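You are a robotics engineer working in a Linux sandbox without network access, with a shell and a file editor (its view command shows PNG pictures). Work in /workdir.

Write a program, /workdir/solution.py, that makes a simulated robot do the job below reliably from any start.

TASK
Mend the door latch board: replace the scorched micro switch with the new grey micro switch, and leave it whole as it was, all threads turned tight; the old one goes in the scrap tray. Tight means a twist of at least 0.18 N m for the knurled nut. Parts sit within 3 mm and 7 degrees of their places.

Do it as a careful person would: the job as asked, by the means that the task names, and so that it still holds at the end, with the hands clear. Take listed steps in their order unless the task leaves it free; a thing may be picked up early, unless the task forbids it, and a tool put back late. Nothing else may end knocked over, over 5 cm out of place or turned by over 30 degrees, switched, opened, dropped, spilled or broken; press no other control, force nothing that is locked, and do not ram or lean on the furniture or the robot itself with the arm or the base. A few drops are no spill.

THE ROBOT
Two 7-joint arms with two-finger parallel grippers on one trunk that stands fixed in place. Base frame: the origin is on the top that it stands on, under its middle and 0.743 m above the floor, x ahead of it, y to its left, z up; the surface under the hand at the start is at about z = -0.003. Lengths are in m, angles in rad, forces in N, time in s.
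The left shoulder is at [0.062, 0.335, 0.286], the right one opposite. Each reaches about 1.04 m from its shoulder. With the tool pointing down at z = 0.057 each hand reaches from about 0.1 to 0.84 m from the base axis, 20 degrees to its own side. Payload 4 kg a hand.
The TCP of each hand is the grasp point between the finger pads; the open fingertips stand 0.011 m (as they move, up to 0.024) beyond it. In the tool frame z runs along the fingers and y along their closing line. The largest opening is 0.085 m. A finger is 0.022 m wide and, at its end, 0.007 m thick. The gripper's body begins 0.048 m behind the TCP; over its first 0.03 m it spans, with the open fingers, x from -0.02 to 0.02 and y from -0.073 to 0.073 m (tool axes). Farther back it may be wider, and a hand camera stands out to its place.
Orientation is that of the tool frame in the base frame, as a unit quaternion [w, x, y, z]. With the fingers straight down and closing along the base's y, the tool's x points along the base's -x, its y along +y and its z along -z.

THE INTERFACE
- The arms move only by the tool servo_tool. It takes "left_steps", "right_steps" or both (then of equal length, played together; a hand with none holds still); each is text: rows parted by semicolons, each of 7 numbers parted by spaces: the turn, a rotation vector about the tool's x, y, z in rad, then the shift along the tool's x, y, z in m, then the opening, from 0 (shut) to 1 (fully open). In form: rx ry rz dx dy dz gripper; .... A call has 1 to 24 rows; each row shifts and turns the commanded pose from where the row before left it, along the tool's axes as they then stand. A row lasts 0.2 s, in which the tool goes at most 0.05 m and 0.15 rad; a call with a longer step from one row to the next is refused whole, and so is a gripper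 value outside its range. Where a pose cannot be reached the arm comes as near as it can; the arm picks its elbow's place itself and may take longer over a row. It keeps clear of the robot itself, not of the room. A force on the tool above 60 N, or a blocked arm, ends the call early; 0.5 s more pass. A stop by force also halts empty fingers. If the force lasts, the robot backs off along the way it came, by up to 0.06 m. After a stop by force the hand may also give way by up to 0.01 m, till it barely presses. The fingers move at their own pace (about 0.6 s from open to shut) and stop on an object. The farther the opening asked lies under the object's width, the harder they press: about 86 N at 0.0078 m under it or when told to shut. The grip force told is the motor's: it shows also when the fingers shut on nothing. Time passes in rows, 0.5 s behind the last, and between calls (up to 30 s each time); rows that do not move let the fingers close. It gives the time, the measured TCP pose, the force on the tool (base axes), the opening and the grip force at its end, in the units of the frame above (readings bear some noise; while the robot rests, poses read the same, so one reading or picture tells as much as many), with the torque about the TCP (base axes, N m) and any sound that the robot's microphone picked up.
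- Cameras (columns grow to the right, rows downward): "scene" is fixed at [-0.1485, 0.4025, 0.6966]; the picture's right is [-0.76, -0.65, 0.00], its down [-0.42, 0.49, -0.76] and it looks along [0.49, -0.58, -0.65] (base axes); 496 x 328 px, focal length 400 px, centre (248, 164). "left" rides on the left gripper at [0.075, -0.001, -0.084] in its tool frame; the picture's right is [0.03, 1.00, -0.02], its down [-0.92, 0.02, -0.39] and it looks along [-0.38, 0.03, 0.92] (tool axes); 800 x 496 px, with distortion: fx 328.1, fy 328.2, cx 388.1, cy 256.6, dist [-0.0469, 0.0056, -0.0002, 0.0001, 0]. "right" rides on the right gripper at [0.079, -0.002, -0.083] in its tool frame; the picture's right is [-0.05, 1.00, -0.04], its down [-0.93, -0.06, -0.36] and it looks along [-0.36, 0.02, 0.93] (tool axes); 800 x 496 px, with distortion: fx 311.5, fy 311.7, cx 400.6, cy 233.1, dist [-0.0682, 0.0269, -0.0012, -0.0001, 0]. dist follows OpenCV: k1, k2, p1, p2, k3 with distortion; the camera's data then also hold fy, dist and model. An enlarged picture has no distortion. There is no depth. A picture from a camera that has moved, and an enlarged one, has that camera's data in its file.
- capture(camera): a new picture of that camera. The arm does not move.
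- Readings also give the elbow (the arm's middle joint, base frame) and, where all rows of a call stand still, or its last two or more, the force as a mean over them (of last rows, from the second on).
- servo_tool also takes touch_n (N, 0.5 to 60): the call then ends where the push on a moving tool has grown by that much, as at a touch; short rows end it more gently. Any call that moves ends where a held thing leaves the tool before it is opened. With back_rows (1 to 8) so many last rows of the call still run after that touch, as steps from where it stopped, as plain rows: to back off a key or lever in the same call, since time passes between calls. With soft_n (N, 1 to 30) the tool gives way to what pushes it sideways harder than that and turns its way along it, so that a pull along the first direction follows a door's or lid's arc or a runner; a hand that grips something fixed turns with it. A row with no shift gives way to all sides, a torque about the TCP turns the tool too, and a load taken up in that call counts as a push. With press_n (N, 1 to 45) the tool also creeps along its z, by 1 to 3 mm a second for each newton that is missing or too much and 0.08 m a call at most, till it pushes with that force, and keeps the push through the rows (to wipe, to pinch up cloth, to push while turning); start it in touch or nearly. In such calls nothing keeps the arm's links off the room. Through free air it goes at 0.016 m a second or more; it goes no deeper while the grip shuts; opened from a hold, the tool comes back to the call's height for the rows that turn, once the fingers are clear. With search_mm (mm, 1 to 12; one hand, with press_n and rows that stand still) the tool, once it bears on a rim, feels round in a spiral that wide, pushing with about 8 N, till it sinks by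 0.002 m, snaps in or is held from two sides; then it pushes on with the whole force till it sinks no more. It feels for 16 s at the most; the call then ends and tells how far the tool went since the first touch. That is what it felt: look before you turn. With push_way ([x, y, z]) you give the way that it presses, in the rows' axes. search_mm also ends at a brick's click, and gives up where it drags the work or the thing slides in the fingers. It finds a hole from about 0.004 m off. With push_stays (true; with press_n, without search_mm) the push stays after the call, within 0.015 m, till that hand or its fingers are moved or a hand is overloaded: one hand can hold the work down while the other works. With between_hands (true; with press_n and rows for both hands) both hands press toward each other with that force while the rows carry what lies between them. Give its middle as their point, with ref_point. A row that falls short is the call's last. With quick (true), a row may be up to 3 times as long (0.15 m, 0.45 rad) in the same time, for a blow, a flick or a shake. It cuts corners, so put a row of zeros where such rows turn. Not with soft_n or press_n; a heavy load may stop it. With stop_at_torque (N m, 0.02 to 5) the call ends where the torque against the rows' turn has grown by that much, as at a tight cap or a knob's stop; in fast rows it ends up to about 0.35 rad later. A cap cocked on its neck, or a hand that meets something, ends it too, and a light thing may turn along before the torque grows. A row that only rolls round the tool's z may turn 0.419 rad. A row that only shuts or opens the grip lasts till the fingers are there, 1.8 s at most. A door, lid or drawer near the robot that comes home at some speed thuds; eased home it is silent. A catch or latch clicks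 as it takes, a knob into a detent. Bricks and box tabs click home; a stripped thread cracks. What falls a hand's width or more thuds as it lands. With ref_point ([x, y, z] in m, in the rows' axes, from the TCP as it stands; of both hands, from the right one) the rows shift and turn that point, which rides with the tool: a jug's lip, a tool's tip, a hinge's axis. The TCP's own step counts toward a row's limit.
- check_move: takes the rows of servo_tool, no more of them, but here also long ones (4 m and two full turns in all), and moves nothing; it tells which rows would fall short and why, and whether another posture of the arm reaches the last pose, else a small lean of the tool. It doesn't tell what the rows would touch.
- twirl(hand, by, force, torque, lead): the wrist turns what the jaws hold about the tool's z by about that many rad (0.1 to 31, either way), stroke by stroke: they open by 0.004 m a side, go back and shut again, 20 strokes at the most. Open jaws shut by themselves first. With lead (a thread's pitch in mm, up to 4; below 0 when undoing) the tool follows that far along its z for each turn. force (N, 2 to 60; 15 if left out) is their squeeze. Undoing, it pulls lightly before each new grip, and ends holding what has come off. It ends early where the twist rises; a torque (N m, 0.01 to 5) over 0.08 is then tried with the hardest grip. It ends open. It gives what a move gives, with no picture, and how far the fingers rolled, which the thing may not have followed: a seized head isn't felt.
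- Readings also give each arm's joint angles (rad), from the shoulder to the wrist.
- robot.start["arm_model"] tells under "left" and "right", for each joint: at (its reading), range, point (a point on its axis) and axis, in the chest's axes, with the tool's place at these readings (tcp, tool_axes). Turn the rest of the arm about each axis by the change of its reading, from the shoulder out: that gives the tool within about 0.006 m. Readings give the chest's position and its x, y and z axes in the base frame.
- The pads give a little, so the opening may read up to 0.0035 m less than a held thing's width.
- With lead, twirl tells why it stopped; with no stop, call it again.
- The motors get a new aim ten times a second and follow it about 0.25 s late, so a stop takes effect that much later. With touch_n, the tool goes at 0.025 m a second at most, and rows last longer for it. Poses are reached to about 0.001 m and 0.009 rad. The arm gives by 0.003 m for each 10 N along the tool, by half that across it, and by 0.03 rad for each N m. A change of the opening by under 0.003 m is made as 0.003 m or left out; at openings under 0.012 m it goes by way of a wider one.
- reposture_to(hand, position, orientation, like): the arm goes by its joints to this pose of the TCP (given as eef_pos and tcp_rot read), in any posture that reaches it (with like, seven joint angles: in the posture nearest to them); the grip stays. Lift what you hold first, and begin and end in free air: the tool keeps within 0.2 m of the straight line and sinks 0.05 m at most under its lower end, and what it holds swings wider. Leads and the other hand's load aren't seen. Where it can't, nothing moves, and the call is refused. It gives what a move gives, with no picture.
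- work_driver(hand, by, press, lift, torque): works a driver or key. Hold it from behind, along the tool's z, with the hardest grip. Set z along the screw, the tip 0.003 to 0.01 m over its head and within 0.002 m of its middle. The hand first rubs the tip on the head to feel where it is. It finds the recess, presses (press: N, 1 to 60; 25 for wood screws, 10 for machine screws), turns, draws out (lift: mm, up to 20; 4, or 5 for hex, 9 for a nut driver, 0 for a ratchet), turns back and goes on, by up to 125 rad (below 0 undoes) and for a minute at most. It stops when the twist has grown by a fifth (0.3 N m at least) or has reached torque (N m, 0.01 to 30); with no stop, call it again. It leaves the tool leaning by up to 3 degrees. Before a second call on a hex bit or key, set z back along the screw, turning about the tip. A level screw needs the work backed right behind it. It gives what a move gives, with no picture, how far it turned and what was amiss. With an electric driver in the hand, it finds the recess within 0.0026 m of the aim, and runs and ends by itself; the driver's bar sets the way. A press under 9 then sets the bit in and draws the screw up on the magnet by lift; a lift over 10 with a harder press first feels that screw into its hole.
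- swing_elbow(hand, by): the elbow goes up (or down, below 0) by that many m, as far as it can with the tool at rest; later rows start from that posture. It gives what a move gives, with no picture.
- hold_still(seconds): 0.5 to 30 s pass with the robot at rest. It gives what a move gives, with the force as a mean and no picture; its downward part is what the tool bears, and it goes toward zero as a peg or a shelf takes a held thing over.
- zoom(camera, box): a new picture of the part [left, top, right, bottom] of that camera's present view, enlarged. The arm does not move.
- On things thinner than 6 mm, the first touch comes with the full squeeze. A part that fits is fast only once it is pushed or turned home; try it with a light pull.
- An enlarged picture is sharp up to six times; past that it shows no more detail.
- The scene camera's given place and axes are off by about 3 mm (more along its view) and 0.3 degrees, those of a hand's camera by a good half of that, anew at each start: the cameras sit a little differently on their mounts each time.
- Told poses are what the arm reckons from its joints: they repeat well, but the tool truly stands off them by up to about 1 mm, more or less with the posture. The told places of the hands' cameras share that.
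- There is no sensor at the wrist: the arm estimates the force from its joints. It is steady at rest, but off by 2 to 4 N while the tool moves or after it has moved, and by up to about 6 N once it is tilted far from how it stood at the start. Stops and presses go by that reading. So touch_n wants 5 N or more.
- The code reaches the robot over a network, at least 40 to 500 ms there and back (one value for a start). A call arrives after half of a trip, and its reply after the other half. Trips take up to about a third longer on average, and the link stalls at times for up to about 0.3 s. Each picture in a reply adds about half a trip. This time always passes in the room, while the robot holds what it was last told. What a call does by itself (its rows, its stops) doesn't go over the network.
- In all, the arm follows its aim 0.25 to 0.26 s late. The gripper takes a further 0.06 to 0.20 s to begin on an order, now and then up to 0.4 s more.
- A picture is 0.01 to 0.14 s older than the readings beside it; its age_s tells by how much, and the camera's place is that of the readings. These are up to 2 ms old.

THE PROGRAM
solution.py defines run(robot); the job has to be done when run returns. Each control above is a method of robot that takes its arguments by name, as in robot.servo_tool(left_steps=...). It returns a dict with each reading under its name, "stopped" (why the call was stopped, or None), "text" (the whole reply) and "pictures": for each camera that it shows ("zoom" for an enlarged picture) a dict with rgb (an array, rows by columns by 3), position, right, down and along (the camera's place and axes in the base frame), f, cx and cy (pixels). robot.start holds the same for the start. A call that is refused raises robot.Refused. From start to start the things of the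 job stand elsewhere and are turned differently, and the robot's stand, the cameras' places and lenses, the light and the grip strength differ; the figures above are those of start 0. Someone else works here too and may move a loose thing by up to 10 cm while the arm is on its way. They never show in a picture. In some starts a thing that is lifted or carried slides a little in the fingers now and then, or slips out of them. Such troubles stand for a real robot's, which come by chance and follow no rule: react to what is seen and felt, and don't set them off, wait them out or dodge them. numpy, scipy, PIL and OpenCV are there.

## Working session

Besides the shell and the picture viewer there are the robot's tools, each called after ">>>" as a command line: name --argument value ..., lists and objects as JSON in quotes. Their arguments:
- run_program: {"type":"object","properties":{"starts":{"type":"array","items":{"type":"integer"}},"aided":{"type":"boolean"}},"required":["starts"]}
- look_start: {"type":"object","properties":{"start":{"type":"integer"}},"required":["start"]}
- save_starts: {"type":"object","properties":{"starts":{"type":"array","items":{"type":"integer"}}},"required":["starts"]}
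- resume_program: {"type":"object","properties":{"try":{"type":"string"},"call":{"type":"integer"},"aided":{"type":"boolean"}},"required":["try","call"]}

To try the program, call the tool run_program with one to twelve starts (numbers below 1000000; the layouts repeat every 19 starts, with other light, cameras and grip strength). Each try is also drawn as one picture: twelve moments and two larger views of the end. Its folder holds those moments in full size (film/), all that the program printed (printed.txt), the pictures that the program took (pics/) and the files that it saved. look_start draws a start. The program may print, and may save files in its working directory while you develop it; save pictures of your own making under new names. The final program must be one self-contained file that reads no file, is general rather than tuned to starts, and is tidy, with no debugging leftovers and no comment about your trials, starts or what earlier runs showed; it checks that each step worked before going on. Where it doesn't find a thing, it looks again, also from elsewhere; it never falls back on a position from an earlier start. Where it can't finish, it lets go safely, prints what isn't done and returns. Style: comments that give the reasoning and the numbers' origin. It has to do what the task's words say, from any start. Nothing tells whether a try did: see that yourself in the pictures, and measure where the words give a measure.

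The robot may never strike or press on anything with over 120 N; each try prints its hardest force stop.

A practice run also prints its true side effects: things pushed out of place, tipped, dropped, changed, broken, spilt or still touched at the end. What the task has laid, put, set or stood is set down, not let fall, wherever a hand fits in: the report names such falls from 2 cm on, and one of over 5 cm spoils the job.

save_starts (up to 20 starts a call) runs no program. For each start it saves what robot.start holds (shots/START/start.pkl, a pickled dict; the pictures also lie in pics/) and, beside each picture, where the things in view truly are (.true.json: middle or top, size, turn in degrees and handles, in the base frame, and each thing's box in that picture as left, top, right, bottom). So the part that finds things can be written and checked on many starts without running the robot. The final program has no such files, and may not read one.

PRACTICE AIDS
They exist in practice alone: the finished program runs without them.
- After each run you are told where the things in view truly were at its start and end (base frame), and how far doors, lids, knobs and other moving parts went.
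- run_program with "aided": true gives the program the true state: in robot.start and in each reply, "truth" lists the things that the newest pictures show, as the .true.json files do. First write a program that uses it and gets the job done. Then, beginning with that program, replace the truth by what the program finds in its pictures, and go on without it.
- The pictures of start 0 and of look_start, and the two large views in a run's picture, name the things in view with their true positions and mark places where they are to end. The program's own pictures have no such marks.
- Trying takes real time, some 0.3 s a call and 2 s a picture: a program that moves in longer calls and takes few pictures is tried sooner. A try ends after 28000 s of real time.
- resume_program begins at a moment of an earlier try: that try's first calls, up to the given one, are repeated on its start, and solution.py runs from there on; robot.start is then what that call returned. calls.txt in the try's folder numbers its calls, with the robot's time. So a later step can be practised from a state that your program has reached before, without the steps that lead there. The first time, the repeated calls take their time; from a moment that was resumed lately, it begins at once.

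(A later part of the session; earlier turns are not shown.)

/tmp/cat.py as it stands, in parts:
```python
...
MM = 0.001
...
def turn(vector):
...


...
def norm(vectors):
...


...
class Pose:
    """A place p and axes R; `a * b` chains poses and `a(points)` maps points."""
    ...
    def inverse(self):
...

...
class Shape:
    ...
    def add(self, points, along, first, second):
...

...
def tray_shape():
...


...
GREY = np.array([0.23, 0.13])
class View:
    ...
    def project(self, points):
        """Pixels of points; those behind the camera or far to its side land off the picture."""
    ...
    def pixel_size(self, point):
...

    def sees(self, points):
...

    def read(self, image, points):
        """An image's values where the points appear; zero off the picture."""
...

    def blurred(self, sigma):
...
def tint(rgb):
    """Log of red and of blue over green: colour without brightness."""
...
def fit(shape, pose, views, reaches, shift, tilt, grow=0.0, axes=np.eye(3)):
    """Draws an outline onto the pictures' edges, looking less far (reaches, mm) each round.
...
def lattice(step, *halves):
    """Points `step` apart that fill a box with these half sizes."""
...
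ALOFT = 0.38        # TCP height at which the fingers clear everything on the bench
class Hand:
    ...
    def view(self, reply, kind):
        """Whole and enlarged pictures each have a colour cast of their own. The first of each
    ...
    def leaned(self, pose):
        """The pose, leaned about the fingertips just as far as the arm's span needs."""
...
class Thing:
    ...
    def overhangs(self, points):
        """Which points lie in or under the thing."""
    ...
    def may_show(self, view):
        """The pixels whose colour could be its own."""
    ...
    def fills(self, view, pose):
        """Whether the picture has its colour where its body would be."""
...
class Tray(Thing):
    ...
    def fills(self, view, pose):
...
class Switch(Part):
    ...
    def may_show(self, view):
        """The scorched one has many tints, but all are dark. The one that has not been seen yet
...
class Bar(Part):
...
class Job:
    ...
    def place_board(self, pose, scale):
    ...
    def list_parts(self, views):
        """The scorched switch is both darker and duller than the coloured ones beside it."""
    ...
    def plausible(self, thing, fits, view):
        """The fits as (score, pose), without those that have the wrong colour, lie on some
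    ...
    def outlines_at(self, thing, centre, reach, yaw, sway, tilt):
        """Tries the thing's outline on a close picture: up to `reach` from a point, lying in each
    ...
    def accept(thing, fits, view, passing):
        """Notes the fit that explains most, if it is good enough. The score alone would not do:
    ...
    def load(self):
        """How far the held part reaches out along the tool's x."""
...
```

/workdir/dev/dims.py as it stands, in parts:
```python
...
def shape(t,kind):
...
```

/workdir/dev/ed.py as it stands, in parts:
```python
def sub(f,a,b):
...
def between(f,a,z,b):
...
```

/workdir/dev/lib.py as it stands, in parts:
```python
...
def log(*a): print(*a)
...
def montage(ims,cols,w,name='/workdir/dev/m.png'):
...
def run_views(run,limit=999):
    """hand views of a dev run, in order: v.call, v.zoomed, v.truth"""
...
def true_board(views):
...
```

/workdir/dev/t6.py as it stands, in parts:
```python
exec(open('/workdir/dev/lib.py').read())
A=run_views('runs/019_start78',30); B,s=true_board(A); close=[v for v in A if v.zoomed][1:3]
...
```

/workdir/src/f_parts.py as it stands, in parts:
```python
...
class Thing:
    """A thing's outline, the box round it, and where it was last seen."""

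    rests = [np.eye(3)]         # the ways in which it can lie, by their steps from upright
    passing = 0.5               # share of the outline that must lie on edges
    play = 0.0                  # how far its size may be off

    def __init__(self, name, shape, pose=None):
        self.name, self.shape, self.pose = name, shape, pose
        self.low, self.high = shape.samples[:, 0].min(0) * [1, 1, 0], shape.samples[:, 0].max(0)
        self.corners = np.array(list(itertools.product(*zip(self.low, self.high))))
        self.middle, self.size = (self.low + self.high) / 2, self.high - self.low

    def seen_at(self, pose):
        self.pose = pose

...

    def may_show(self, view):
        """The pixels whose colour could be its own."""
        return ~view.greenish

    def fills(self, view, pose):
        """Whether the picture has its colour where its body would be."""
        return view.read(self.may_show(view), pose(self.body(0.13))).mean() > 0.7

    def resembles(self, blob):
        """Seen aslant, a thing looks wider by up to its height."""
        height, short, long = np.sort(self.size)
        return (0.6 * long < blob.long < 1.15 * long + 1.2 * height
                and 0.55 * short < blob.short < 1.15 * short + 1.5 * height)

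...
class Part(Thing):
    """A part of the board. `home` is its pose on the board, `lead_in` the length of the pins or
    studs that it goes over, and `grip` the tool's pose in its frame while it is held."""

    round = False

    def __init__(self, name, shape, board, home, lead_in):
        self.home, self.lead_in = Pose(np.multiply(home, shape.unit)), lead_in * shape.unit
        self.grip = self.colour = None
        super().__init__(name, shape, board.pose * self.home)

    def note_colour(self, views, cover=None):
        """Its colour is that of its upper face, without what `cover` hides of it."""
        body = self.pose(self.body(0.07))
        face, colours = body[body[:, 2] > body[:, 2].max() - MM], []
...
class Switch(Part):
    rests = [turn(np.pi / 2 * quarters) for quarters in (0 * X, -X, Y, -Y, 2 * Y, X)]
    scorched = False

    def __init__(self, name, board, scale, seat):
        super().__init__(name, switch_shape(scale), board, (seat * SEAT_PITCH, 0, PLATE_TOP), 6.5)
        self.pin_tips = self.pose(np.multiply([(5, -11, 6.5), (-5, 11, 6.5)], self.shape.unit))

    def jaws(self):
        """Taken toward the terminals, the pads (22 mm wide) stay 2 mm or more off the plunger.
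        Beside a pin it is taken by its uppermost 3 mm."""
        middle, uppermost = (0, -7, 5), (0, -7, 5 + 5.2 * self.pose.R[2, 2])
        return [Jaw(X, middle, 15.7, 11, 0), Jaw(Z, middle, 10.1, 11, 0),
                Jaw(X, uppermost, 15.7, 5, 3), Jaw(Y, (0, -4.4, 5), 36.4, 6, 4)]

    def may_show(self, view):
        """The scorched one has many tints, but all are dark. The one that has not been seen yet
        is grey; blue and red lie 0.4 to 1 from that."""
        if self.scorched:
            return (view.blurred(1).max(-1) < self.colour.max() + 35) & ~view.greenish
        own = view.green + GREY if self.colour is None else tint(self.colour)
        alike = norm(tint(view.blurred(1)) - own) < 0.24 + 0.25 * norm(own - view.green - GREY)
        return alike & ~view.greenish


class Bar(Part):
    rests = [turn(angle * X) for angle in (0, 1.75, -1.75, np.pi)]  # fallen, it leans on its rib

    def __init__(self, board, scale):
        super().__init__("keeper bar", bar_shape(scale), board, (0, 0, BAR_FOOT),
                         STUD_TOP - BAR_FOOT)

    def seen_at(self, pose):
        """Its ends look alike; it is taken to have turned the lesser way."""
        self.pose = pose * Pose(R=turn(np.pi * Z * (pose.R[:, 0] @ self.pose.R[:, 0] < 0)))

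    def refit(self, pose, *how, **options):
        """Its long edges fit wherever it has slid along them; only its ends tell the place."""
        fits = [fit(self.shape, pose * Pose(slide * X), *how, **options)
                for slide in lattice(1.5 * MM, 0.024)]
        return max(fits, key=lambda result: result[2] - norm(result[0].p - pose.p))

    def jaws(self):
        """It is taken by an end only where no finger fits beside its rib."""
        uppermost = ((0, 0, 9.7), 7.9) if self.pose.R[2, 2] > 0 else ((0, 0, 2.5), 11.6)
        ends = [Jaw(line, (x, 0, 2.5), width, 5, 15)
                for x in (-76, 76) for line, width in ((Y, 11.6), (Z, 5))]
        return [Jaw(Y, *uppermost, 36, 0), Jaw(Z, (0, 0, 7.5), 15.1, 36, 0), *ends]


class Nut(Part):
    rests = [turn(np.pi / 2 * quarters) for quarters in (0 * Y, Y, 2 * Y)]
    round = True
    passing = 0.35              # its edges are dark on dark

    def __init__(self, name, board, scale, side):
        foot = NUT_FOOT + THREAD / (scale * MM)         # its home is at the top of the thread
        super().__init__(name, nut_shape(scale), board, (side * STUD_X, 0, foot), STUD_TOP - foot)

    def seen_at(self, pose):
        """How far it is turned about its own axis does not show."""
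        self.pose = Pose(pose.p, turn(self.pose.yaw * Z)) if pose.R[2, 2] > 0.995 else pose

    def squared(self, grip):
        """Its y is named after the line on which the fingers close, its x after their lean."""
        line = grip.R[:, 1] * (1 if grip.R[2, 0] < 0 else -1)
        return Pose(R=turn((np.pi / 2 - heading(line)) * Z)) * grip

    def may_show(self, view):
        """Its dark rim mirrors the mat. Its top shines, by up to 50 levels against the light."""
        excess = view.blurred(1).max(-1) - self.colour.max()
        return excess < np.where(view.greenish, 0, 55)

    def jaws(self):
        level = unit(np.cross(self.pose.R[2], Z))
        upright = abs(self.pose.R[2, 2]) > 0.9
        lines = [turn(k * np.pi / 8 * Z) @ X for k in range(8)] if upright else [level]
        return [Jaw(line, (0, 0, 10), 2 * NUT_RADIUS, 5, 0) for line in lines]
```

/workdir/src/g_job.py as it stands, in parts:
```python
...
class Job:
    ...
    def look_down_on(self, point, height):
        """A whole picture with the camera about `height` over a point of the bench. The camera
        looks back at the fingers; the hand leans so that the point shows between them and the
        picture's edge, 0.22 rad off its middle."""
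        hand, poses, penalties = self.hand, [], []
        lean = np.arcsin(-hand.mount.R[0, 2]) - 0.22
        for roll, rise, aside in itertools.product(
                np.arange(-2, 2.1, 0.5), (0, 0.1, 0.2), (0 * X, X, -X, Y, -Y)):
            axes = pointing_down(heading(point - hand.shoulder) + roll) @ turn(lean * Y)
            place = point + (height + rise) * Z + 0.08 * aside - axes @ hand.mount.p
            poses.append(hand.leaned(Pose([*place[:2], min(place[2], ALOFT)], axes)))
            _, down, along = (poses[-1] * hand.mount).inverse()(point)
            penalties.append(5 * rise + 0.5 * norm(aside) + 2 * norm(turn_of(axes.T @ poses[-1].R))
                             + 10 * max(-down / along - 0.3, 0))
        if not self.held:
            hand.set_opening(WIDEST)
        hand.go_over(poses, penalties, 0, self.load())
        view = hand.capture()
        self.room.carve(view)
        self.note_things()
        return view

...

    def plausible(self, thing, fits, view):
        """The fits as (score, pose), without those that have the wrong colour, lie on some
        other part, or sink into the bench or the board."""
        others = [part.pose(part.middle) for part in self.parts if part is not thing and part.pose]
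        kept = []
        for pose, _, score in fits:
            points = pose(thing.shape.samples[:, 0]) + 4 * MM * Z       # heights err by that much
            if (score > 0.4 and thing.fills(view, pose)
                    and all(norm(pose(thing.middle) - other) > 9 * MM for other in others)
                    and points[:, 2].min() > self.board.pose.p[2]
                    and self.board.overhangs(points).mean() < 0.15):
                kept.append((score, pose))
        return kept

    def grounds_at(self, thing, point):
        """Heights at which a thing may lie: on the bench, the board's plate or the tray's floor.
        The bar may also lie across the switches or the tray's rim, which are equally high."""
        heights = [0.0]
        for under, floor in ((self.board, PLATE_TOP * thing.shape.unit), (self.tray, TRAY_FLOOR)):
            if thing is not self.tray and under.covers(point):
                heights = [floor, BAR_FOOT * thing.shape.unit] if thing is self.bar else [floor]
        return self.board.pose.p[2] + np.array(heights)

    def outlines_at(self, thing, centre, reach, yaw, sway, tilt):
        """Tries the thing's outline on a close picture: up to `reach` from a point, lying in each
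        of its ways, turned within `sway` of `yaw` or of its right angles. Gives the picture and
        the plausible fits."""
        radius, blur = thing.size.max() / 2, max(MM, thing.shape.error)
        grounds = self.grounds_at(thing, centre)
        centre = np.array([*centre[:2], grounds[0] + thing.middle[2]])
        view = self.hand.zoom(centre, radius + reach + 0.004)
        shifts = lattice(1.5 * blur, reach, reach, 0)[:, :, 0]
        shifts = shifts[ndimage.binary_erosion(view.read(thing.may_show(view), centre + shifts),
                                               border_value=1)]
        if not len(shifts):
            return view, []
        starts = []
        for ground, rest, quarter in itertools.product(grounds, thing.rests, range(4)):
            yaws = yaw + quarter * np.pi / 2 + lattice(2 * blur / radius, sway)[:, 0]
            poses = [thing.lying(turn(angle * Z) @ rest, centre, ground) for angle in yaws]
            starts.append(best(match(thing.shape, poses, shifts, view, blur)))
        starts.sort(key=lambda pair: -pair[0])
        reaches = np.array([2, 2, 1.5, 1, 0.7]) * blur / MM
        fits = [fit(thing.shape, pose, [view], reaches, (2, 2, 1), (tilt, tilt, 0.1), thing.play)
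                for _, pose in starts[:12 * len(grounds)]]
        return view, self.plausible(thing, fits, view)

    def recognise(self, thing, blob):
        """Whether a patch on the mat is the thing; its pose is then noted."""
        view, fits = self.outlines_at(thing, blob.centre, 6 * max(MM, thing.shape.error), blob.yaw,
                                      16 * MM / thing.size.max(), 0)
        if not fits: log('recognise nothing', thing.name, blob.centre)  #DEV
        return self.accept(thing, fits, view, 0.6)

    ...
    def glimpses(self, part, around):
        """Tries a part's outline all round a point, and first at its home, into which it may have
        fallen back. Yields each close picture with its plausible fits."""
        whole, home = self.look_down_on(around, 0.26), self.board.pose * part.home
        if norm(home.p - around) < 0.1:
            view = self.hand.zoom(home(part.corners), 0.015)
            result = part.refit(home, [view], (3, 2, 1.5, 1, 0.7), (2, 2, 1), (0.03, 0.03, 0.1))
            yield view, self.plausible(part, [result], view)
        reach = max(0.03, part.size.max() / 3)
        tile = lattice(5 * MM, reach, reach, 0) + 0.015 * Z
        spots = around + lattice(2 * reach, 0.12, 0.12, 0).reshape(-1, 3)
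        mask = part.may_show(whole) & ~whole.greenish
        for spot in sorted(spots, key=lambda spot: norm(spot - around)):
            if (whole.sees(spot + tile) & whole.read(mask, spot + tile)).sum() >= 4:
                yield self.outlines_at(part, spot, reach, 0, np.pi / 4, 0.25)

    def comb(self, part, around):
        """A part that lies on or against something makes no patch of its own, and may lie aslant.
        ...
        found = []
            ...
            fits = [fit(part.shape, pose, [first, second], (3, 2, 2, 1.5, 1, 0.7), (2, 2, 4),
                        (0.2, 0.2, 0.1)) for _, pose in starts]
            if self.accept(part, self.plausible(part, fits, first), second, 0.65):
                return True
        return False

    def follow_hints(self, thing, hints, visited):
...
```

View /workdir/dev/m.png

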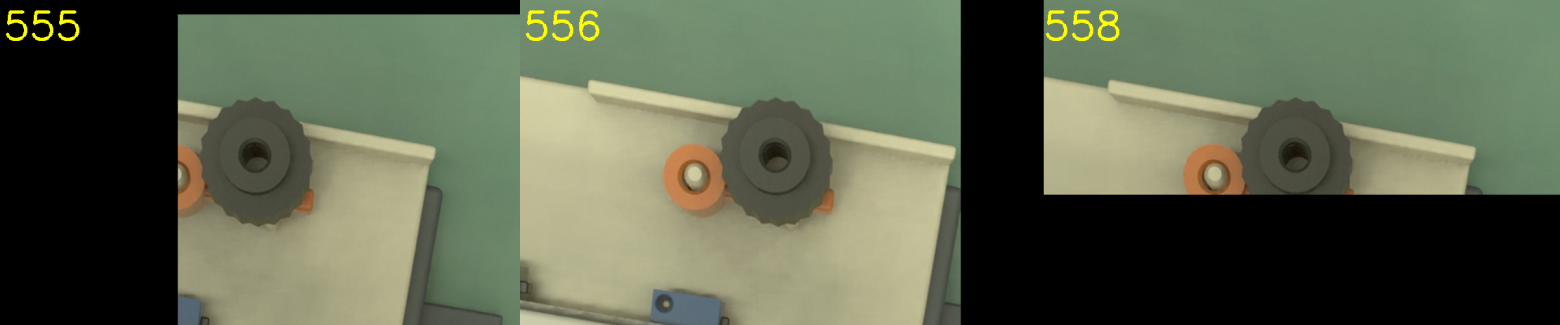

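```bash
cd /workdir && sed -n '718,760p' runs/031_start217/log.txt | grep -v "servo\|go_over" | cut -c1-220; sed -n '961,1020p' runs/031_start217/log.txt | grep -v "servo\|go_over" | cut -c1-220; echo; sed -n '110,150p' runs/031_start217/log.txt | grep -v "servo\|go_over" | cut -c1-220;  sed -n '223,300p' runs/031_start217/log.txt | grep -v "servo\|go_over" | cut -c1-220; cat > /tmp/t22.py <<'E'
exec(open('dev/lib.py').read())
ims=[]
run='runs/031_start217'
A=run_views(run,620)
c0=int([l for l in open(run+'/log.txt').readlines()[:109] if 'servo' in l][-1].split()[0])
c1=int([l for l in open(run+'/log.txt').readlines()[:717] if 'servo' in l][-1].split()[0])
print(c0,c1,A[-1].call)
bp,s=true_board(A)
for c in (c0,c1):
    v=[v for v in A if v.call>c and not v.zoomed][0]
    t=min([t for t in v.truth if 'nut' in t['name']],key=lambda t:norm(t['centre']-bp([-0.08,0,0.02]))); p=np.array(t['centre']); n=0
    for v in A:
        if v.call>c and v.zoomed and v.sees(p+lattice(0.015,0.015,0.015,0).reshape(-1,3)).all() and n<3:
            n+=1; print(v.call,t['centre'],t['tilt'],bp.inverse()(p)/s/MM)
            u=v.project(p); k=v.pixel_size(p)/0.00016
            im=cv2.warpAffine((255*(v.rgb/255)**0.7).astype('u1'),np.array([[k,0,400-k*u[0]],[0,k,250-k*u[1]]]),(800,500))
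            cv2.putText(im,'%d'%v.call,(5,60),0,2,(255,255,0),4); ims.append(im)
montage(ims,3,520)
E
python3 /tmp/t22.py
```

```text
    SETBACK Trouble('drop at lower first nut') attempt><lambda>>fit_in>_lower2
    recognise nothing first nut [0.687 0.036 0.003]
    recognise nothing first nut [0.685 0.043 0.003]
    comb first nut score 0.46 [0.607 -0.018 0.008] ERR [4.1 0.7 -3] yaw -54.9/-109.0 tilt 1.8/29
    comb first nut score 0.46 [0.759 -0.075 0.008] ERR [160.7 -48.3 -12.6] yaw -130.5/-109.0 tilt 93.0/29
    recognise nothing first nut [0.691 0.044 0.003]
1004 t1540 swing l 1  {'by': 0.2} [558.4 153.4 346.6] F [-3.8 -0.4 -1] Tz -0.07 w 0.0851 0.1 q3,7 [-0.26 1.66] el [0.29 0.32 0.64] 
    comb first nut score 0.52 [0.6 -0.034 0.021] ERR [-2.2 -6.3 0.5] yaw -114.2/-109.0 tilt 93.4/29
    SETBACK Lost('the first nut was not found') attempt>recover>find
    recognise nothing first nut [0.684 0.037 0.003]
    recognise nothing first nut [0.691 0.044 0.003]
    comb first nut score 0.47 [0.608 -0.019 0.008] ERR [4.5 0.2 -3.7] yaw 17.6/-109.0 tilt 4.6/29
    comb first nut score 0.43 [0.76 -0.076 0.008] ERR [161.9 -49.4 -12.3] yaw -123.0/-109.0 tilt 90.6/29
1509 t2168 swing l 1  {'by': 0.2} [617.9 51.1 147.1] F [-2.6 1.2 -1.2] Tz -0.08 w 0.0851 0.0 q3,7 [-0.33 1.16] el [0.37 0.28 0.57] 
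    comb first nut score 0.51 [0.592 -0.007 0.021] ERR [-8.1 3.8 1.6] yaw -70.4/-109.0 tilt 89.0/29
    comb first nut score 0.56 [0.395 -0.007 0.004] ERR [35.9 -39.7 3] yaw -114.4/-145.0 tilt 95.8/0
    comb first nut score 0.75 [0.482 -0.058 0.021] ERR [-120.3 -29.9 2.5] yaw 100.9/-109.0 tilt 80.8/29
    comb first nut score 0.41 [0.487 0.002 0.021] ERR [-122.7 15.4 1.1] yaw 75.1/-109.0 tilt 91.4/29
    comb first nut score 0.43 [0.566 -0.061 0.021] ERR [-39.3 -34 1.6] yaw 103.6/-109.0 tilt 85.7/29
1613 t2304 swing l 1  {'by': 0.2} [515.8 -40.6 147.6] F [-2.4 0.1 -2.1] Tz 0.0 w 0.0851 0.0 q3,7 [-0.31 0.69] el [0.31 0.23 0.61] 

    SETBACK Trouble('drop at lift first nut') attempt><lambda>>put_aside>unscrew>_lift2
125 t241 swing l 1  {'by': 0.2} [623 -1.8 115.6] F [-0.9 -2.4 -0.4] Tz -0.28 w 0.0121 0.1 q3,7 [0.26 -1.78] el [0.35 0.13 0.51] 
    recognise nothing first nut [0.683 0.042 0.003]
    recognise nothing first nut [0.684 0.048 0.003]
    comb first nut score 0.97 [0.622 -0.002 0.029] ERR [-0.7 -0.6 0] yaw 177.2/-92.0 tilt 0.2/0
    comb2 first nut score 0.62 [0.623 -0 0.032] [0.62] ERR [-0.5 0.2 2.2] yaw 177.1/-92.0 tilt 4.5/0
143 t261 swing l 1  {'by': 0.2} [569.6 49.1 107] F [-1.9 -1.4 -2.6] Tz 0.02 w 0.0851 0.1 q3,7 [-0.29 1.72] el [0.38 0.27 0.56] 
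    comb first nut score 0.84 [0.623 -0.001 0.03] ERR [0.1 0.3 0.2] yaw 177.2/-92.0 tilt 0.3/0
    comb first nut score 0.60 [0.591 0.027 0.004] ERR [-31.7 36.7 -32.7] yaw 101.3/-92.0 tilt 82.7/0
    SETBACK Lost('the first nut was not found') attempt>recover>find
    recognise nothing first nut [0.685 0.037 0.003]
    recognise nothing first nut [0.686 0.043 0.003]
    comb first nut score 0.99 [0.623 -0.001 0.03] ERR [-0 0.1 0.2] yaw 177.2/-92.0 tilt 0.4/0
381 t548 swing l 1  {'by': 0.2} [621.6 52.6 147.5] F [-3 -1.3 -1.1] Tz 0.12 w 0.0851 0.2 q3,7 [-0.19 1.24] el [0.36 0.26 0.57] 
    comb2 first nut score 0.68 [0.623 -0.001 0.028] [0.68] ERR [0 -0.2 -1.4] yaw 177.2/-92.0 tilt 1.7/0
    stroke 0 [-2.432 1.368]
    on stud first nut score 0.81 [0.623 -0.001 0.03] [0.9 0.19 5.11] ERR [0.1 -0.2 0.5] yaw 177.2/-92.0 tilt 0.0/0
121 945 1377
138 [0.623, -0.001, 0.038] 0 [-81.8149  -0.6092  42.7337]
142 [0.623, -0.001, 0.038] 0 [-81.8149  -0.6092  42.7337]
172 [0.623, -0.001, 0.038] 0 [-81.8149  -0.6092  42.7337]
961 [0.603, -0.019, 0.02] 29 [-64.3379  16.86    26.2031]
964 [0.603, -0.019, 0.02] 29 [-64.3379  16.86    26.2031]
984 [0.603, -0.019, 0.02] 29 [-64.3379  16.86    26.2031]
```

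View /workdir/dev/m.png

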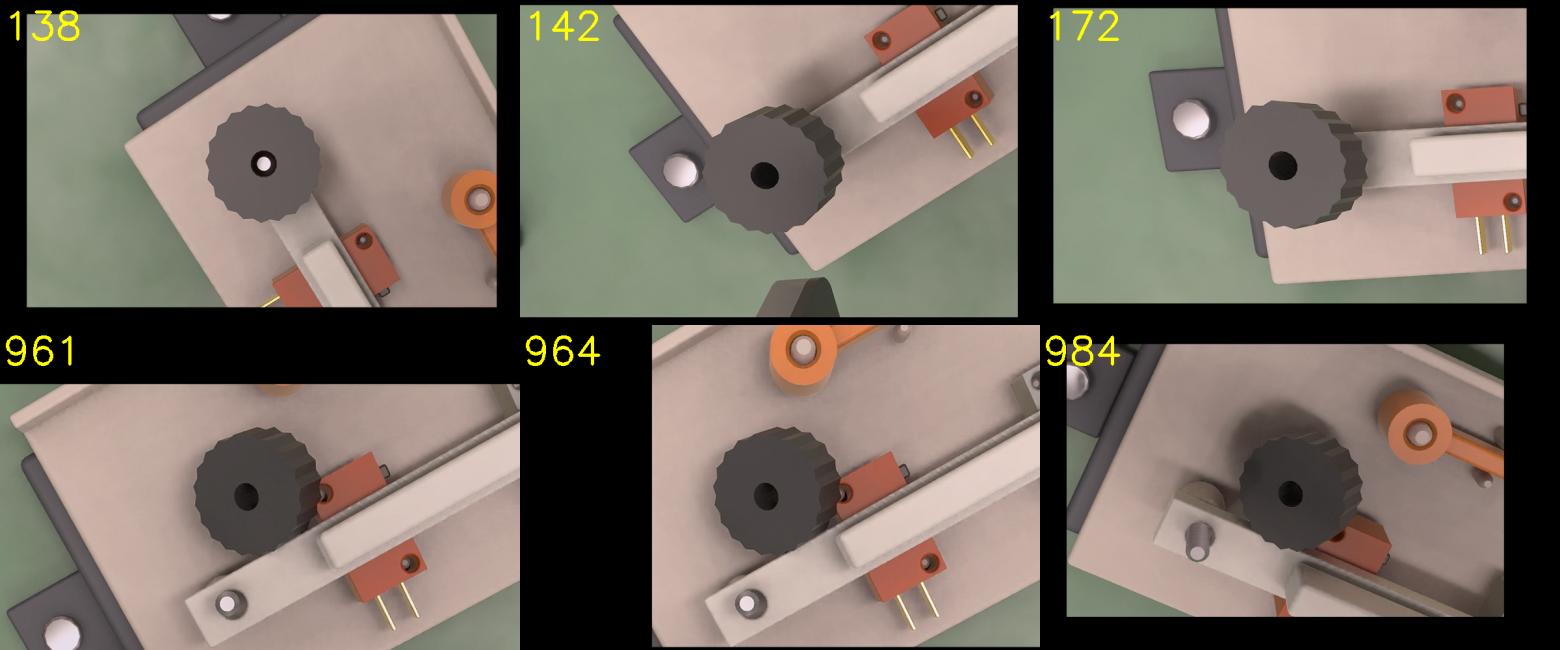

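```bash
cd /workdir && cp -r src src_ctx7 && python3 - <<'E'
import json,glob
xs=[]
for f in glob.glob('shots/*/pics/*.true.json')+glob.glob('shots/*/*.true.json')+glob.glob('pics/*.true.json'):
    d=json.load(open(f)); d=d if isinstance(d,list) else d.get('things',d)
    for t in d:
        if isinstance(t,dict) and any(k in t.get('name','') for k in ('grey micro','tray','keeper')) and 'centre' in t: xs.append((t['centre'][0],t['centre'][1],t['name']))
print(len(xs),sorted(set(xs))[:8])
E
cat dev/ed.py
```

```text
333 [(-0.016, -0.291, 'grey micro switch'), (0.117, -0.207, 'grey micro switch'), (0.119, -0.171, 'grey micro switch'), (0.127, -0.244, 'grey micro switch'), (0.154, -0.155, 'grey micro switch'), (0.155, 0.075, 'scrap tray'), (0.159, -0.2, 'keeper bar'), (0.183, -0.13, 'keeper bar')]
def sub(f,a,b):
    import glob
    f=glob.glob('/workdir/src/'+f+'*.py')[0]
    s=open(f).read(); assert s.count(a)==1,(f,a,s.count(a)); open(f,'w').write(s.replace(a,b))
def between(f,a,z,b):
    import glob
    f=glob.glob('/workdir/src/'+f+'*.py')[0]
    s=open(f).read(); assert s.count(a)==1,(f,a,s.count(a)); i=s.index(a); j=s.index(z,i+1) if z else len(s); open(f,'w').write(s[:i]+b+s[j:])
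```

```bash
cd /workdir && python3 - <<'E'
exec(open('/workdir/dev/ed.py').read())
sub('g','''        picture's edge, 0.22 rad off its middle."""''','''        picture's edge, 0.22 rad off its middle. It stays in front of the robot's pole."""''')
sub('g','''            poses.append(hand.leaned(Pose([*place[:2], min(place[2], ALOFT)], axes)))
''','''            poses.append(hand.leaned(Pose(np.clip(place, (-0.05, -1, 0), (1, 1, ALOFT)), axes)))
''')
between('g','    def plausible(','    def grounds_at','''    def plausible(self, thing, fits, view, error=4 * MM):
        """The fits as (score, pose), without those that have the wrong colour, lie on some
        other part, or sink into the bench or the board by more than their height may err."""
        others = [part.pose(part.middle) for part in self.parts if part is not thing and part.pose]
        kept = []
        for pose, _, score in fits:
            points = pose(thing.shape.samples[:, 0]) + error * Z
            if (score > 0.4 and thing.fills(view, pose)
                    and all(norm(pose(thing.middle) - other) > 9 * MM for other in others)
                    and points[:, 2].min() > self.board.pose.p[2]
                    and self.board.overhangs(points).mean() < 0.15):
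                kept.append((score, pose))
        return kept

''')
between('g','    def outlines_at(','        radius, blur','''    def outlines_at(self, thing, centre, reach, yaw, sway, propped=False):
        """Tries the thing's outline on a close picture: up to `reach` from a point, lying in each
        of its ways, turned within `sway` of `yaw` or of its right angles. If `propped`, it may lie
        aslant or up to 1 cm higher. Gives the picture and the plausible fits."""
        rests, tilt = (thing.rests + thing.slants, 0.25) if propped else (thing.rests, 0)
''')
sub('g','itertools.product(grounds, thing.rests, range(4))','itertools.product(grounds, rests, range(4))')
sub('g','''        return view, self.plausible(thing, fits, view)
''','''        return view, self.plausible(thing, fits, view, (4 + 10 * propped) * MM)
''')
sub('g','16 * MM / thing.size.max(), 0)','16 * MM / thing.size.max())')
sub('g','np.pi / 4, 0.25)','np.pi / 4, propped=True)')
sub('g','''                        (0.2, 0.2, 0.1)) for _, pose in starts]
''','''                        (0.2, 0.2, 0.1)) for _, pose in starts]
            # The two cameras' places disagree by up to 1 mm, so the second is scored by itself.
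            fits = [fit(part.shape, pose, [second], (1.5, 1, 0.7), (0.5, 0.5, 0.2), (0.01,) * 3)
                    for pose, _, _ in fits]
''')
sub('g','''            if self.accept(part, self.plausible(part, fits, first), second, 0.65):''','''            if self.accept(part, self.plausible(part, fits, first), second, 0.65):''')
sub('f','''    passing = 0.5               # share''','''    slants = []                 # further ways, when it is propped on something
    passing = 0.5               # share''')
sub('f','''    scorched = False
''','''    slants = [turn(0.5 * axis) for axis in (X, -X, Y, -Y)]
    scorched = False
''')
sub('f','''    round = True
''','''    slants = [turn(np.pi / 6 * twelfths * Y) for twelfths in (1, 2, 4, 5)]
    round = True
''')
between('f','''    def may_show(self, view):
        """The scorched one''','class Bar(Part)','''    def may_show(self, view):
        """The scorched one is black to brown, and up to twice as bright in one picture as in
        another. The one that has not been seen yet is grey; blue and red lie 0.4 to 1 from that."""
        tints, bright = tint(view.blurred(1)) - view.green - GREY, view.blurred(1).max(-1)
        if self.scorched:
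            alike = (norm(tints - (0.2, -0.3)) < 0.5) & (bright < 2 * self.colour.max() + 20)
        else:
            own = 0 * GREY if self.colour is None else tint(self.colour) - view.green - GREY
            alike = norm(tints - own) < 0.24 + 0.25 * norm(own)
        return alike & ~view.greenish


''')
E
python3 /tmp/t15.py
```

```text
Still running in the background as job /tmp/bash_jobs.1000/d4b7b89411cd (pid 9549).
```

```bash
kill -- -$(cat /tmp/bash_jobs.1000/d4b7b89411cd/pid); cat /tmp/bash_jobs.1000/d4b7b89411cd/stdout | head; nproc; free -g; uptime; ps aux --sort=-%cpu | head -5 | cut -c1-150
```

```text
2
               total        used        free      shared  buff/cache   available
Mem:               3           0           3           0           0           3
Swap:              0           0           0
 19:25:00 up 14:55,  0 users,  load average: 0.02, 0.09, 0.41
USER       PID %CPU %MEM    VSZ   RSS TTY      STAT START   TIME COMMAND
agent     9558  2.7  0.0      0     0 ?        Z    19:14   0:17 [python3.13] <defunct>
agent     9556  2.3  0.0      0     0 ?        Z    19:14   0:15 [python3.13] <defunct>
agent     9557  1.9  0.0      0     0 ?        Z    19:14   0:12 [python3.13] <defunct>
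```

```bash
cd /workdir && cat > /tmp/t23.py <<'E'
exec(open('dev/lib.py').read())
import warnings, types; warnings.simplefilter('ignore')
def setup(A):
    tb,s=true_board(A)
    g={True:A[0].green,False:A[1].green}
    for v in A: v.green=g[v.zoomed]
    t=[t for v in A for t in v.truth if t['name'].startswith('scorched')][0]
    if abs((np.degrees(tb.yaw)-90-t['yaw']+180)%360-180)>90: tb=tb*Pose(R=turn(np.pi*Z))
    j=Job.__new__(Job); j.tray=Tray('tray',tray_shape()); j.place_board(tb,s)
    tr=[t for v in A for t in v.truth if 'tray' in t['name']][0]; j.tray.pose=Pose([*tr['centre'][:2],tb.p[2]],turn(np.radians(tr['yaw'])*Z))
    j.list_parts([v for v in A[2:] if v.zoomed and 0.2<v.camera.p[2]<0.37][:2]); return j
if __name__=='__main__':
  for run,calls,key in (('031_start215',(367,368),'old'),('031_start203',(555,556),'nut'),('031_start217',(961,964,984),'nut')):
    A=run_views('runs/'+run,430); j=setup(A); part=j.old if key=='old' else j.nuts[0]
    for n in j.nuts: n.pose=None
    for v in A:
        if v.call in calls:
            t=min([t for t in v.truth if ('scorched' if key=='old' else 'nut') in t['name']],key=lambda t:norm(v.project(np.array(t['centre']))-[400,250]))
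            j.hand=types.SimpleNamespace(zoom=lambda *a:v); t0=time.time()
            _,fits=j.outlines_at(part,np.add(t['centre'],[0.011,0.008,0]),0.03,0,np.pi/4,True)
            print(run,v.call,t['tilt'],'%.1fs'%(time.time()-t0),[(round(s,2),np.round((p(part.middle)-t['centre'])/MM),round(np.degrees(np.arccos(p.R[2,2])))) for s,p in sorted(fits,key=lambda f:-f[0])[:3]])
    del A
E
timeout 500 python3 /tmp/t23.py 2>&1 | grep -v glow
```

```text
031_start215 367 0 2.4s [(0.83, array([ 0., -0.,  3.]), 8), (0.72, array([-0., -1.,  1.]), 3), (0.61, array([-0.,  1.,  3.]), 109)]
031_start215 368 0 2.4s [(0.71, array([ 0., -0.,  3.]), 9), (0.7, array([ 0., -0.,  1.]), 4), (0.63, array([-1., -2.,  5.]), 88)]
031_start203 555 180 1.8s [(0.7, array([ 1.,  0., -7.]), 1), (0.7, array([ 1.,  0., -7.]), 1), (0.7, array([ 1.,  0., -7.]), 1)]
031_start203 556 180 2.4s [(0.75, array([ 1.,  0., -7.]), 1), (0.75, array([ 1.,  0., -7.]), 1), (0.72, array([ 1.,  0., -7.]), 1)]
031_start217 961 29 2.9s [(0.78, array([0., 1., 2.]), 29), (0.77, array([0., 1., 2.]), 29), (0.75, array([0., 1., 2.]), 29)]
031_start217 964 29 2.6s [(0.77, array([0., 1., 2.]), 29), (0.76, array([0., 1., 2.]), 29), (0.73, array([0., 1., 2.]), 29)]
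031_start217 984 29 6.0s [(0.75, array([-0., -1.,  2.]), 29), (0.7, array([-0., -1.,  2.]), 29), (0.55, array([-10.,  10.,   6.]), 113)]
```

```bash
cd /workdir && python3 - <<'E'
exec(open('/workdir/dev/ed.py').read())
sub('f','''    round = False

''','')
sub('f','''    play = 0.0                  # how far its size may be off
''','''    play = 0.0                  # how far its size may be off
    round = False               # whether it looks the same however it is turned about its z
''')
sub('g','''            yaws = yaw + quarter * np.pi / 2''','''            if quarter and thing.round and abs(rest[2, 2]) > 0.99:
                continue
            yaws = yaw + quarter * np.pi / 2''')
E
python3 dev/build.py dev/x_lift.py && python3 dev/names.py; sed -n '/^class Part/,/def note_colour/p' src/f_parts.py
```

```text
2103 lines
undefined set() attrs set() unused {'__call__', '__mul__', '__getattr__', 'n', '_'}
class Part(Thing):
    """A part of the board. `home` is its pose on the board, `lead_in` the length of the pins or
    studs that it goes over, and `grip` the tool's pose in its frame while it is held."""

    def __init__(self, name, shape, board, home, lead_in):
        self.home, self.lead_in = Pose(np.multiply(home, shape.unit)), lead_in * shape.unit
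        self.grip = self.colour = None
        super().__init__(name, shape, board.pose * self.home)

    def note_colour(self, views, cover=None):
```

>>> run_program --starts '[203,215,217,201,209]' --aided true

```text
start 203: the program ran to its end; ended at 1107 s after 675 calls; force stops 0; side effects: none; picture: runs/032_start203/film.png
truly, at the start (base frame, m): cam lever middle [0.287, 0.117, 0.022], turned -141.0 degrees; cam lever middle [0.214, 0.058, 0.022], turned -141.0 degrees; red micro switch middle [0.269, 0.16, 0.021], turned 129.0 degrees; grey micro switch middle [0.392, 0.138, 0.005], turned -90.0 degrees; blue micro switch middle [0.193, 0.099, 0.021], turned 129.0 degrees; keeper bar middle [0.235, 0.127, 0.034], turned -141.0 degrees; knurled nut middle [0.299, 0.179, 0.041], turned -60.0 degrees; knurled nut middle [0.171, 0.075, 0.039], turned -141.0 degrees; scorched micro switch middle [0.231, 0.13, 0.021], turned 129.0 degrees; latch scrap top [0.481, 0.232, 0.004], turned -139.0 degrees; cordless drill middle [0.513, 0.539, 0.111], turned 180.0 degrees; latch leaflet middle [0.408, -0.076, 0.132], turned -141.0 degrees; scrap tray middle [0.481, 0.232, 0.013], turned -139.0 degrees
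truly, at the end (base frame, m): cam lever middle [0.287, 0.117, 0.022], turned -141.0 degrees; cam lever middle [0.214, 0.058, 0.022], turned -138.0 degrees; red micro switch middle [0.269, 0.16, 0.021], turned 129.0 degrees; grey micro switch middle [0.231, 0.13, 0.021], turned 129.0 degrees; blue micro switch middle [0.194, 0.099, 0.021], turned 129.0 degrees; keeper bar middle [0.236, 0.127, 0.034], turned -141.0 degrees; knurled nut middle [0.299, 0.179, 0.045], turned -159.0 degrees; knurled nut middle [0.171, 0.075, 0.045], turned -64.0 degrees; scorched micro switch middle [0.481, 0.232, 0.009], turned -49.0 degrees; latch scrap top [0.481, 0.232, 0.004], turned -139.0 degrees; latch leaflet middle [0.408, -0.076, 0.132], turned -141.0 degrees; scrap tray middle [0.481, 0.232, 0.013], turned -139.0 degrees
Setback: drop at lift first nut
Setback: drop at lift scorched switch
Setback: drop at lower new switch
Setback: drop at lower second nut
The board is mended.

start 215: the program ran to its end; ended at 1191 s after 754 calls; force stops 0; side effects: none; picture: runs/032_start215/film.png
truly, at the start (base frame, m): cam lever middle [0.223, -0.101, 0.018], turned -94.0 degrees; cam lever middle [0.217, -0.188, 0.018], turned -94.0 degrees; red micro switch middle [0.183, -0.086, 0.017], turned 176.0 degrees; grey micro switch middle [-0.016, -0.291, 0.002], turned 75.0 degrees; blue micro switch middle [0.176, -0.175, 0.017], turned 176.0 degrees; keeper bar middle [0.184, -0.13, 0.029], turned -94.0 degrees; knurled nut middle [0.189, -0.054, 0.034], turned -94.0 degrees; knurled nut middle [0.178, -0.206, 0.034], turned -94.0 degrees; scorched micro switch middle [0.179, -0.13, 0.017], turned 176.0 degrees; latch scrap top [0.274, 0.142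, 0.001], turned -107.0 degrees; tumbler middle [0.388, -0.506, 0.043], turned 130.0 degrees; latch leaflet middle [0.498, -0.139, 0.135], turned -88.0 degrees; scrap tray middle [0.274, 0.142, 0.01], turned -107.0 degrees
truly, at the end (base frame, m): cam lever middle [0.223, -0.101, 0.018], turned -94.0 degrees; cam lever middle [0.217, -0.188, 0.018], turned -94.0 degrees; red micro switch middle [0.182, -0.086, 0.017], turned 175.0 degrees; grey micro switch middle [0.179, -0.131, 0.017], turned 176.0 degrees; blue micro switch middle [0.176, -0.175, 0.017], turned 176.0 degrees; keeper bar middle [0.184, -0.13, 0.029], turned -94.0 degrees; knurled nut middle [0.189, -0.054, 0.037], turned -86.0 degrees; knurled nut middle [0.178, -0.206, 0.037], turned -157.0 degrees; scorched micro switch middle [0.275, 0.143, 0.006], turned -107.0 degrees; latch scrap top [0.275, 0.142, 0.001], turned -107.0 degrees; cleaner bottle middle [0.433, 0.387, 0.123], turned 118.0 degrees; scrap tray middle [0.275, 0.142, 0.01], turned -107.0 degrees
Setback: drop at lift second nut
Setback: drop at lift scorched switch
Setback: drop at lower new switch
Setback: stopped in row 6 (left hand): the held thing left the tool; the commanded pose is now the measured one
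Setback: drop at lower first nut
Setback: the fingers met something over the first nut
Setback: no grasp of the first nut suits its place
Setback: the first nut does not go into its place
The board is mended.

start 217: the program ran to its end; ended at 1212 s after 736 calls; force stops 0; side effects: none; picture: runs/032_start217/film.png
truly, at the start (base frame, m): cam lever middle [0.569, -0.042, 0.015], turned 177.0 degrees; cam lever middle [0.468, -0.036, 0.015], turned 177.0 degrees; red micro switch middle [0.585, 0.006, 0.014], turned 87.0 degrees; grey micro switch middle [0.292, 0.112, -0.003], turned -104.0 degrees; blue micro switch middle [0.482, 0.011, 0.014], turned 87.0 degrees; keeper bar middle [0.534, 0.003, 0.028], turned 177.0 degrees; knurled nut middle [0.623, -0.001, 0.034], turned 177.0 degrees; knurled nut middle [0.446, 0.008, 0.034], turned 46.0 degrees; scorched micro switch middle [0.534, 0.008, 0.014], turned 87.0 degrees; latch scrap top [0.777, -0.071, -0.005], turned -177.0 degrees; latch leaflet middle [0.436, -0.264, 0.125], turned -174.0 degrees; vinegar bottle middle [0.356, 0.284, 0.128], turned -44.0 degrees
truly, at the end (base frame, m): cam lever middle [0.569, -0.042, 0.015], turned 175.0 degrees; cam lever middle [0.468, -0.036, 0.015], turned 174.0 degrees; red micro switch middle [0.586, 0.005, 0.014], turned 87.0 degrees; grey micro switch middle [0.534, 0.008, 0.014], turned 88.0 degrees; blue micro switch middle [0.482, 0.011, 0.014], turned 88.0 degrees; keeper bar middle [0.534, 0.003, 0.028], turned 177.0 degrees; knurled nut middle [0.623, -0.001, 0.038], turned 46.0 degrees; knurled nut middle [0.446, 0.008, 0.038], turned -19.0 degrees; scorched micro switch middle [0.778, -0.076, 0.001], turned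 -58.0 degrees; latch scrap top [0.776, -0.071, -0.005], turned -177.0 degrees; vinegar bottle middle [0.356, 0.284, 0.128], turned -44.0 degrees
Setback: drop at lift first nut
Setback: drop at lift second nut
Setback: drop at lift scorched switch
Setback: drop at lower new switch
Setback: drop at lower keeper bar
Setback: drop at lower first nut
The board is mended.

start 201: the program ran to its end; ended at 1128 s after 578 calls; force stops 0; side effects: none; picture: runs/032_start201/film.png
truly, at the start (base frame, m): cam lever middle [0.296, -0.116, 0.015], turned -85.0 degrees; cam lever middle [0.304, -0.207, 0.015], turned -85.0 degrees; red micro switch middle [0.252, -0.107, 0.014], turned -175.0 degrees; grey micro switch middle [0.341, -0.052, -0.001], turned 168.0 degrees; blue micro switch middle [0.259, -0.201, 0.014], turned -175.0 degrees; keeper bar middle [0.26, -0.153, 0.027], turned -85.0 degrees; knurled nut middle [0.254, -0.073, 0.032], turned 22.0 degrees; knurled nut middle [0.266, -0.233, 0.033], turned -15.0 degrees; scorched micro switch middle [0.256, -0.154, 0.014], turned -175.0 degrees; latch scrap top [0.295, 0.149, -0.002], turned -95.0 degrees; kitchen cleaner spray middle [0.363, -0.4, 0.129], turned 111.0 degrees; latch leaflet middle [0.566, -0.117, 0.135], turned -84.0 degrees; scrap tray middle [0.295, 0.149, 0.008], turned -95.0 degrees; switch carton middle [0.586, 0.26, 0.027], turned -75.0 degrees; cleaner bottle middle [0.421, 0.424, 0.119], turned 179.0 degrees
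truly, at the end (base frame, m): cam lever middle [0.296, -0.116, 0.015], turned -85.0 degrees; cam lever middle [0.304, -0.207, 0.015], turned -85.0 degrees; red micro switch middle [0.252, -0.107, 0.014], turned -175.0 degrees; grey micro switch middle [0.255, -0.154, 0.014], turned -175.0 degrees; blue micro switch middle [0.259, -0.201, 0.014], turned -175.0 degrees; keeper bar middle [0.26, -0.153, 0.027], turned -85.0 degrees; knurled nut middle [0.254, -0.073, 0.038], turned 55.0 degrees; knurled nut middle [0.266, -0.233, 0.038], turned 114.0 degrees; scorched micro switch middle [0.294, 0.149, 0.003], turned 175.0 degrees; latch scrap top [0.295, 0.149, -0.002], turned -95.0 degrees; cleaner bottle middle [0.421, 0.424, 0.119], turned 179.0 degrees; scrap tray middle [0.295, 0.149, 0.008], turned -95.0 degrees
Setback: drop at lift first nut
Setback: drop at lift scorched switch
Setback: drop at lower new switch
Setback: the new switch does not go into its place
Setback: the keeper bar does not go into its place
The board is mended.

start 209: the program ran to its end; ended at 2160 s after 1070 calls; force stops 0; side effects: none; picture: runs/032_start209/film.png
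truly, at the start (base frame, m): cam lever middle [0.246, -0.081, 0.017], turned -88.0 degrees; cam lever middle [0.249, -0.169, 0.017], turned -88.0 degrees; red micro switch middle [0.204, -0.071, 0.017], turned -178.0 degrees; grey micro switch middle [0.119, -0.171, 0.002], turned -8.0 degrees; blue micro switch middle [0.207, -0.16, 0.017], turned -178.0 degrees; keeper bar middle [0.21, -0.115, 0.029], turned -88.0 degrees; knurled nut middle [0.207, -0.038, 0.033], turned -88.0 degrees; knurled nut middle [0.213, -0.191, 0.034], turned 6.0 degrees; scorched micro switch middle [0.206, -0.116, 0.017], turned -178.0 degrees; latch scrap top [0.264, 0.134, 0.001], turned -97.0 degrees; latch leaflet middle [0.505, -0.094, 0.14], turned -95.0 degrees; switch carton middle [0.514, 0.298, 0.031], turned -118.0 degrees; scrap tray middle [0.264, 0.134, 0.01], turned -97.0 degrees; kitchen cleaner spray middle [0.328, 0.364, 0.132], turned -173.0 degrees
truly, at the end (base frame, m): cam lever middle [0.246, -0.081, 0.017], turned -88.0 degrees; cam lever middle [0.249, -0.169, 0.017], turned -88.0 degrees; red micro switch middle [0.204, -0.071, 0.017], turned -178.0 degrees; grey micro switch middle [0.206, -0.116, 0.017], turned -178.0 degrees; blue micro switch middle [0.207, -0.16, 0.017], turned -178.0 degrees; keeper bar middle [0.209, -0.115, 0.029], turned -88.0 degrees; knurled nut middle [0.207, -0.038, 0.037], turned -91.0 degrees; knurled nut middle [0.213, -0.191, 0.037], turned -89.0 degrees; scorched micro switch middle [0.264, 0.134, 0.005], turned -97.0 degrees; latch scrap top [0.264, 0.134, 0.001], turned -97.0 degrees; kitchen cleaner spray middle [0.328, 0.364, 0.132], turned -174.0 degrees; scrap tray middle [0.264, 0.134, 0.01], turned -97.0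 degrees
Setback: drop at lift first nut
Setback: drop at lift second nut
Setback: drop at lift scorched switch
Setback: drop at lower new switch
Setback: drop at lower first nut
Setback: no grasp of the first nut suits its place
Setback: stopped in row 2 (left hand): the arm was blocked (upper arm on something outside); the commanded pose is now the measured one
Setback: drop at lower second nut
Setback: stopped in row 20 (left hand): the arm was blocked (arm near the robot's body); the commanded pose is now the measured one
Setback: the fingers met something over the second nut
Setback: no grasp of the second nut suits its place
Setback: no grasp of the second nut suits its place
The board is mended.
```

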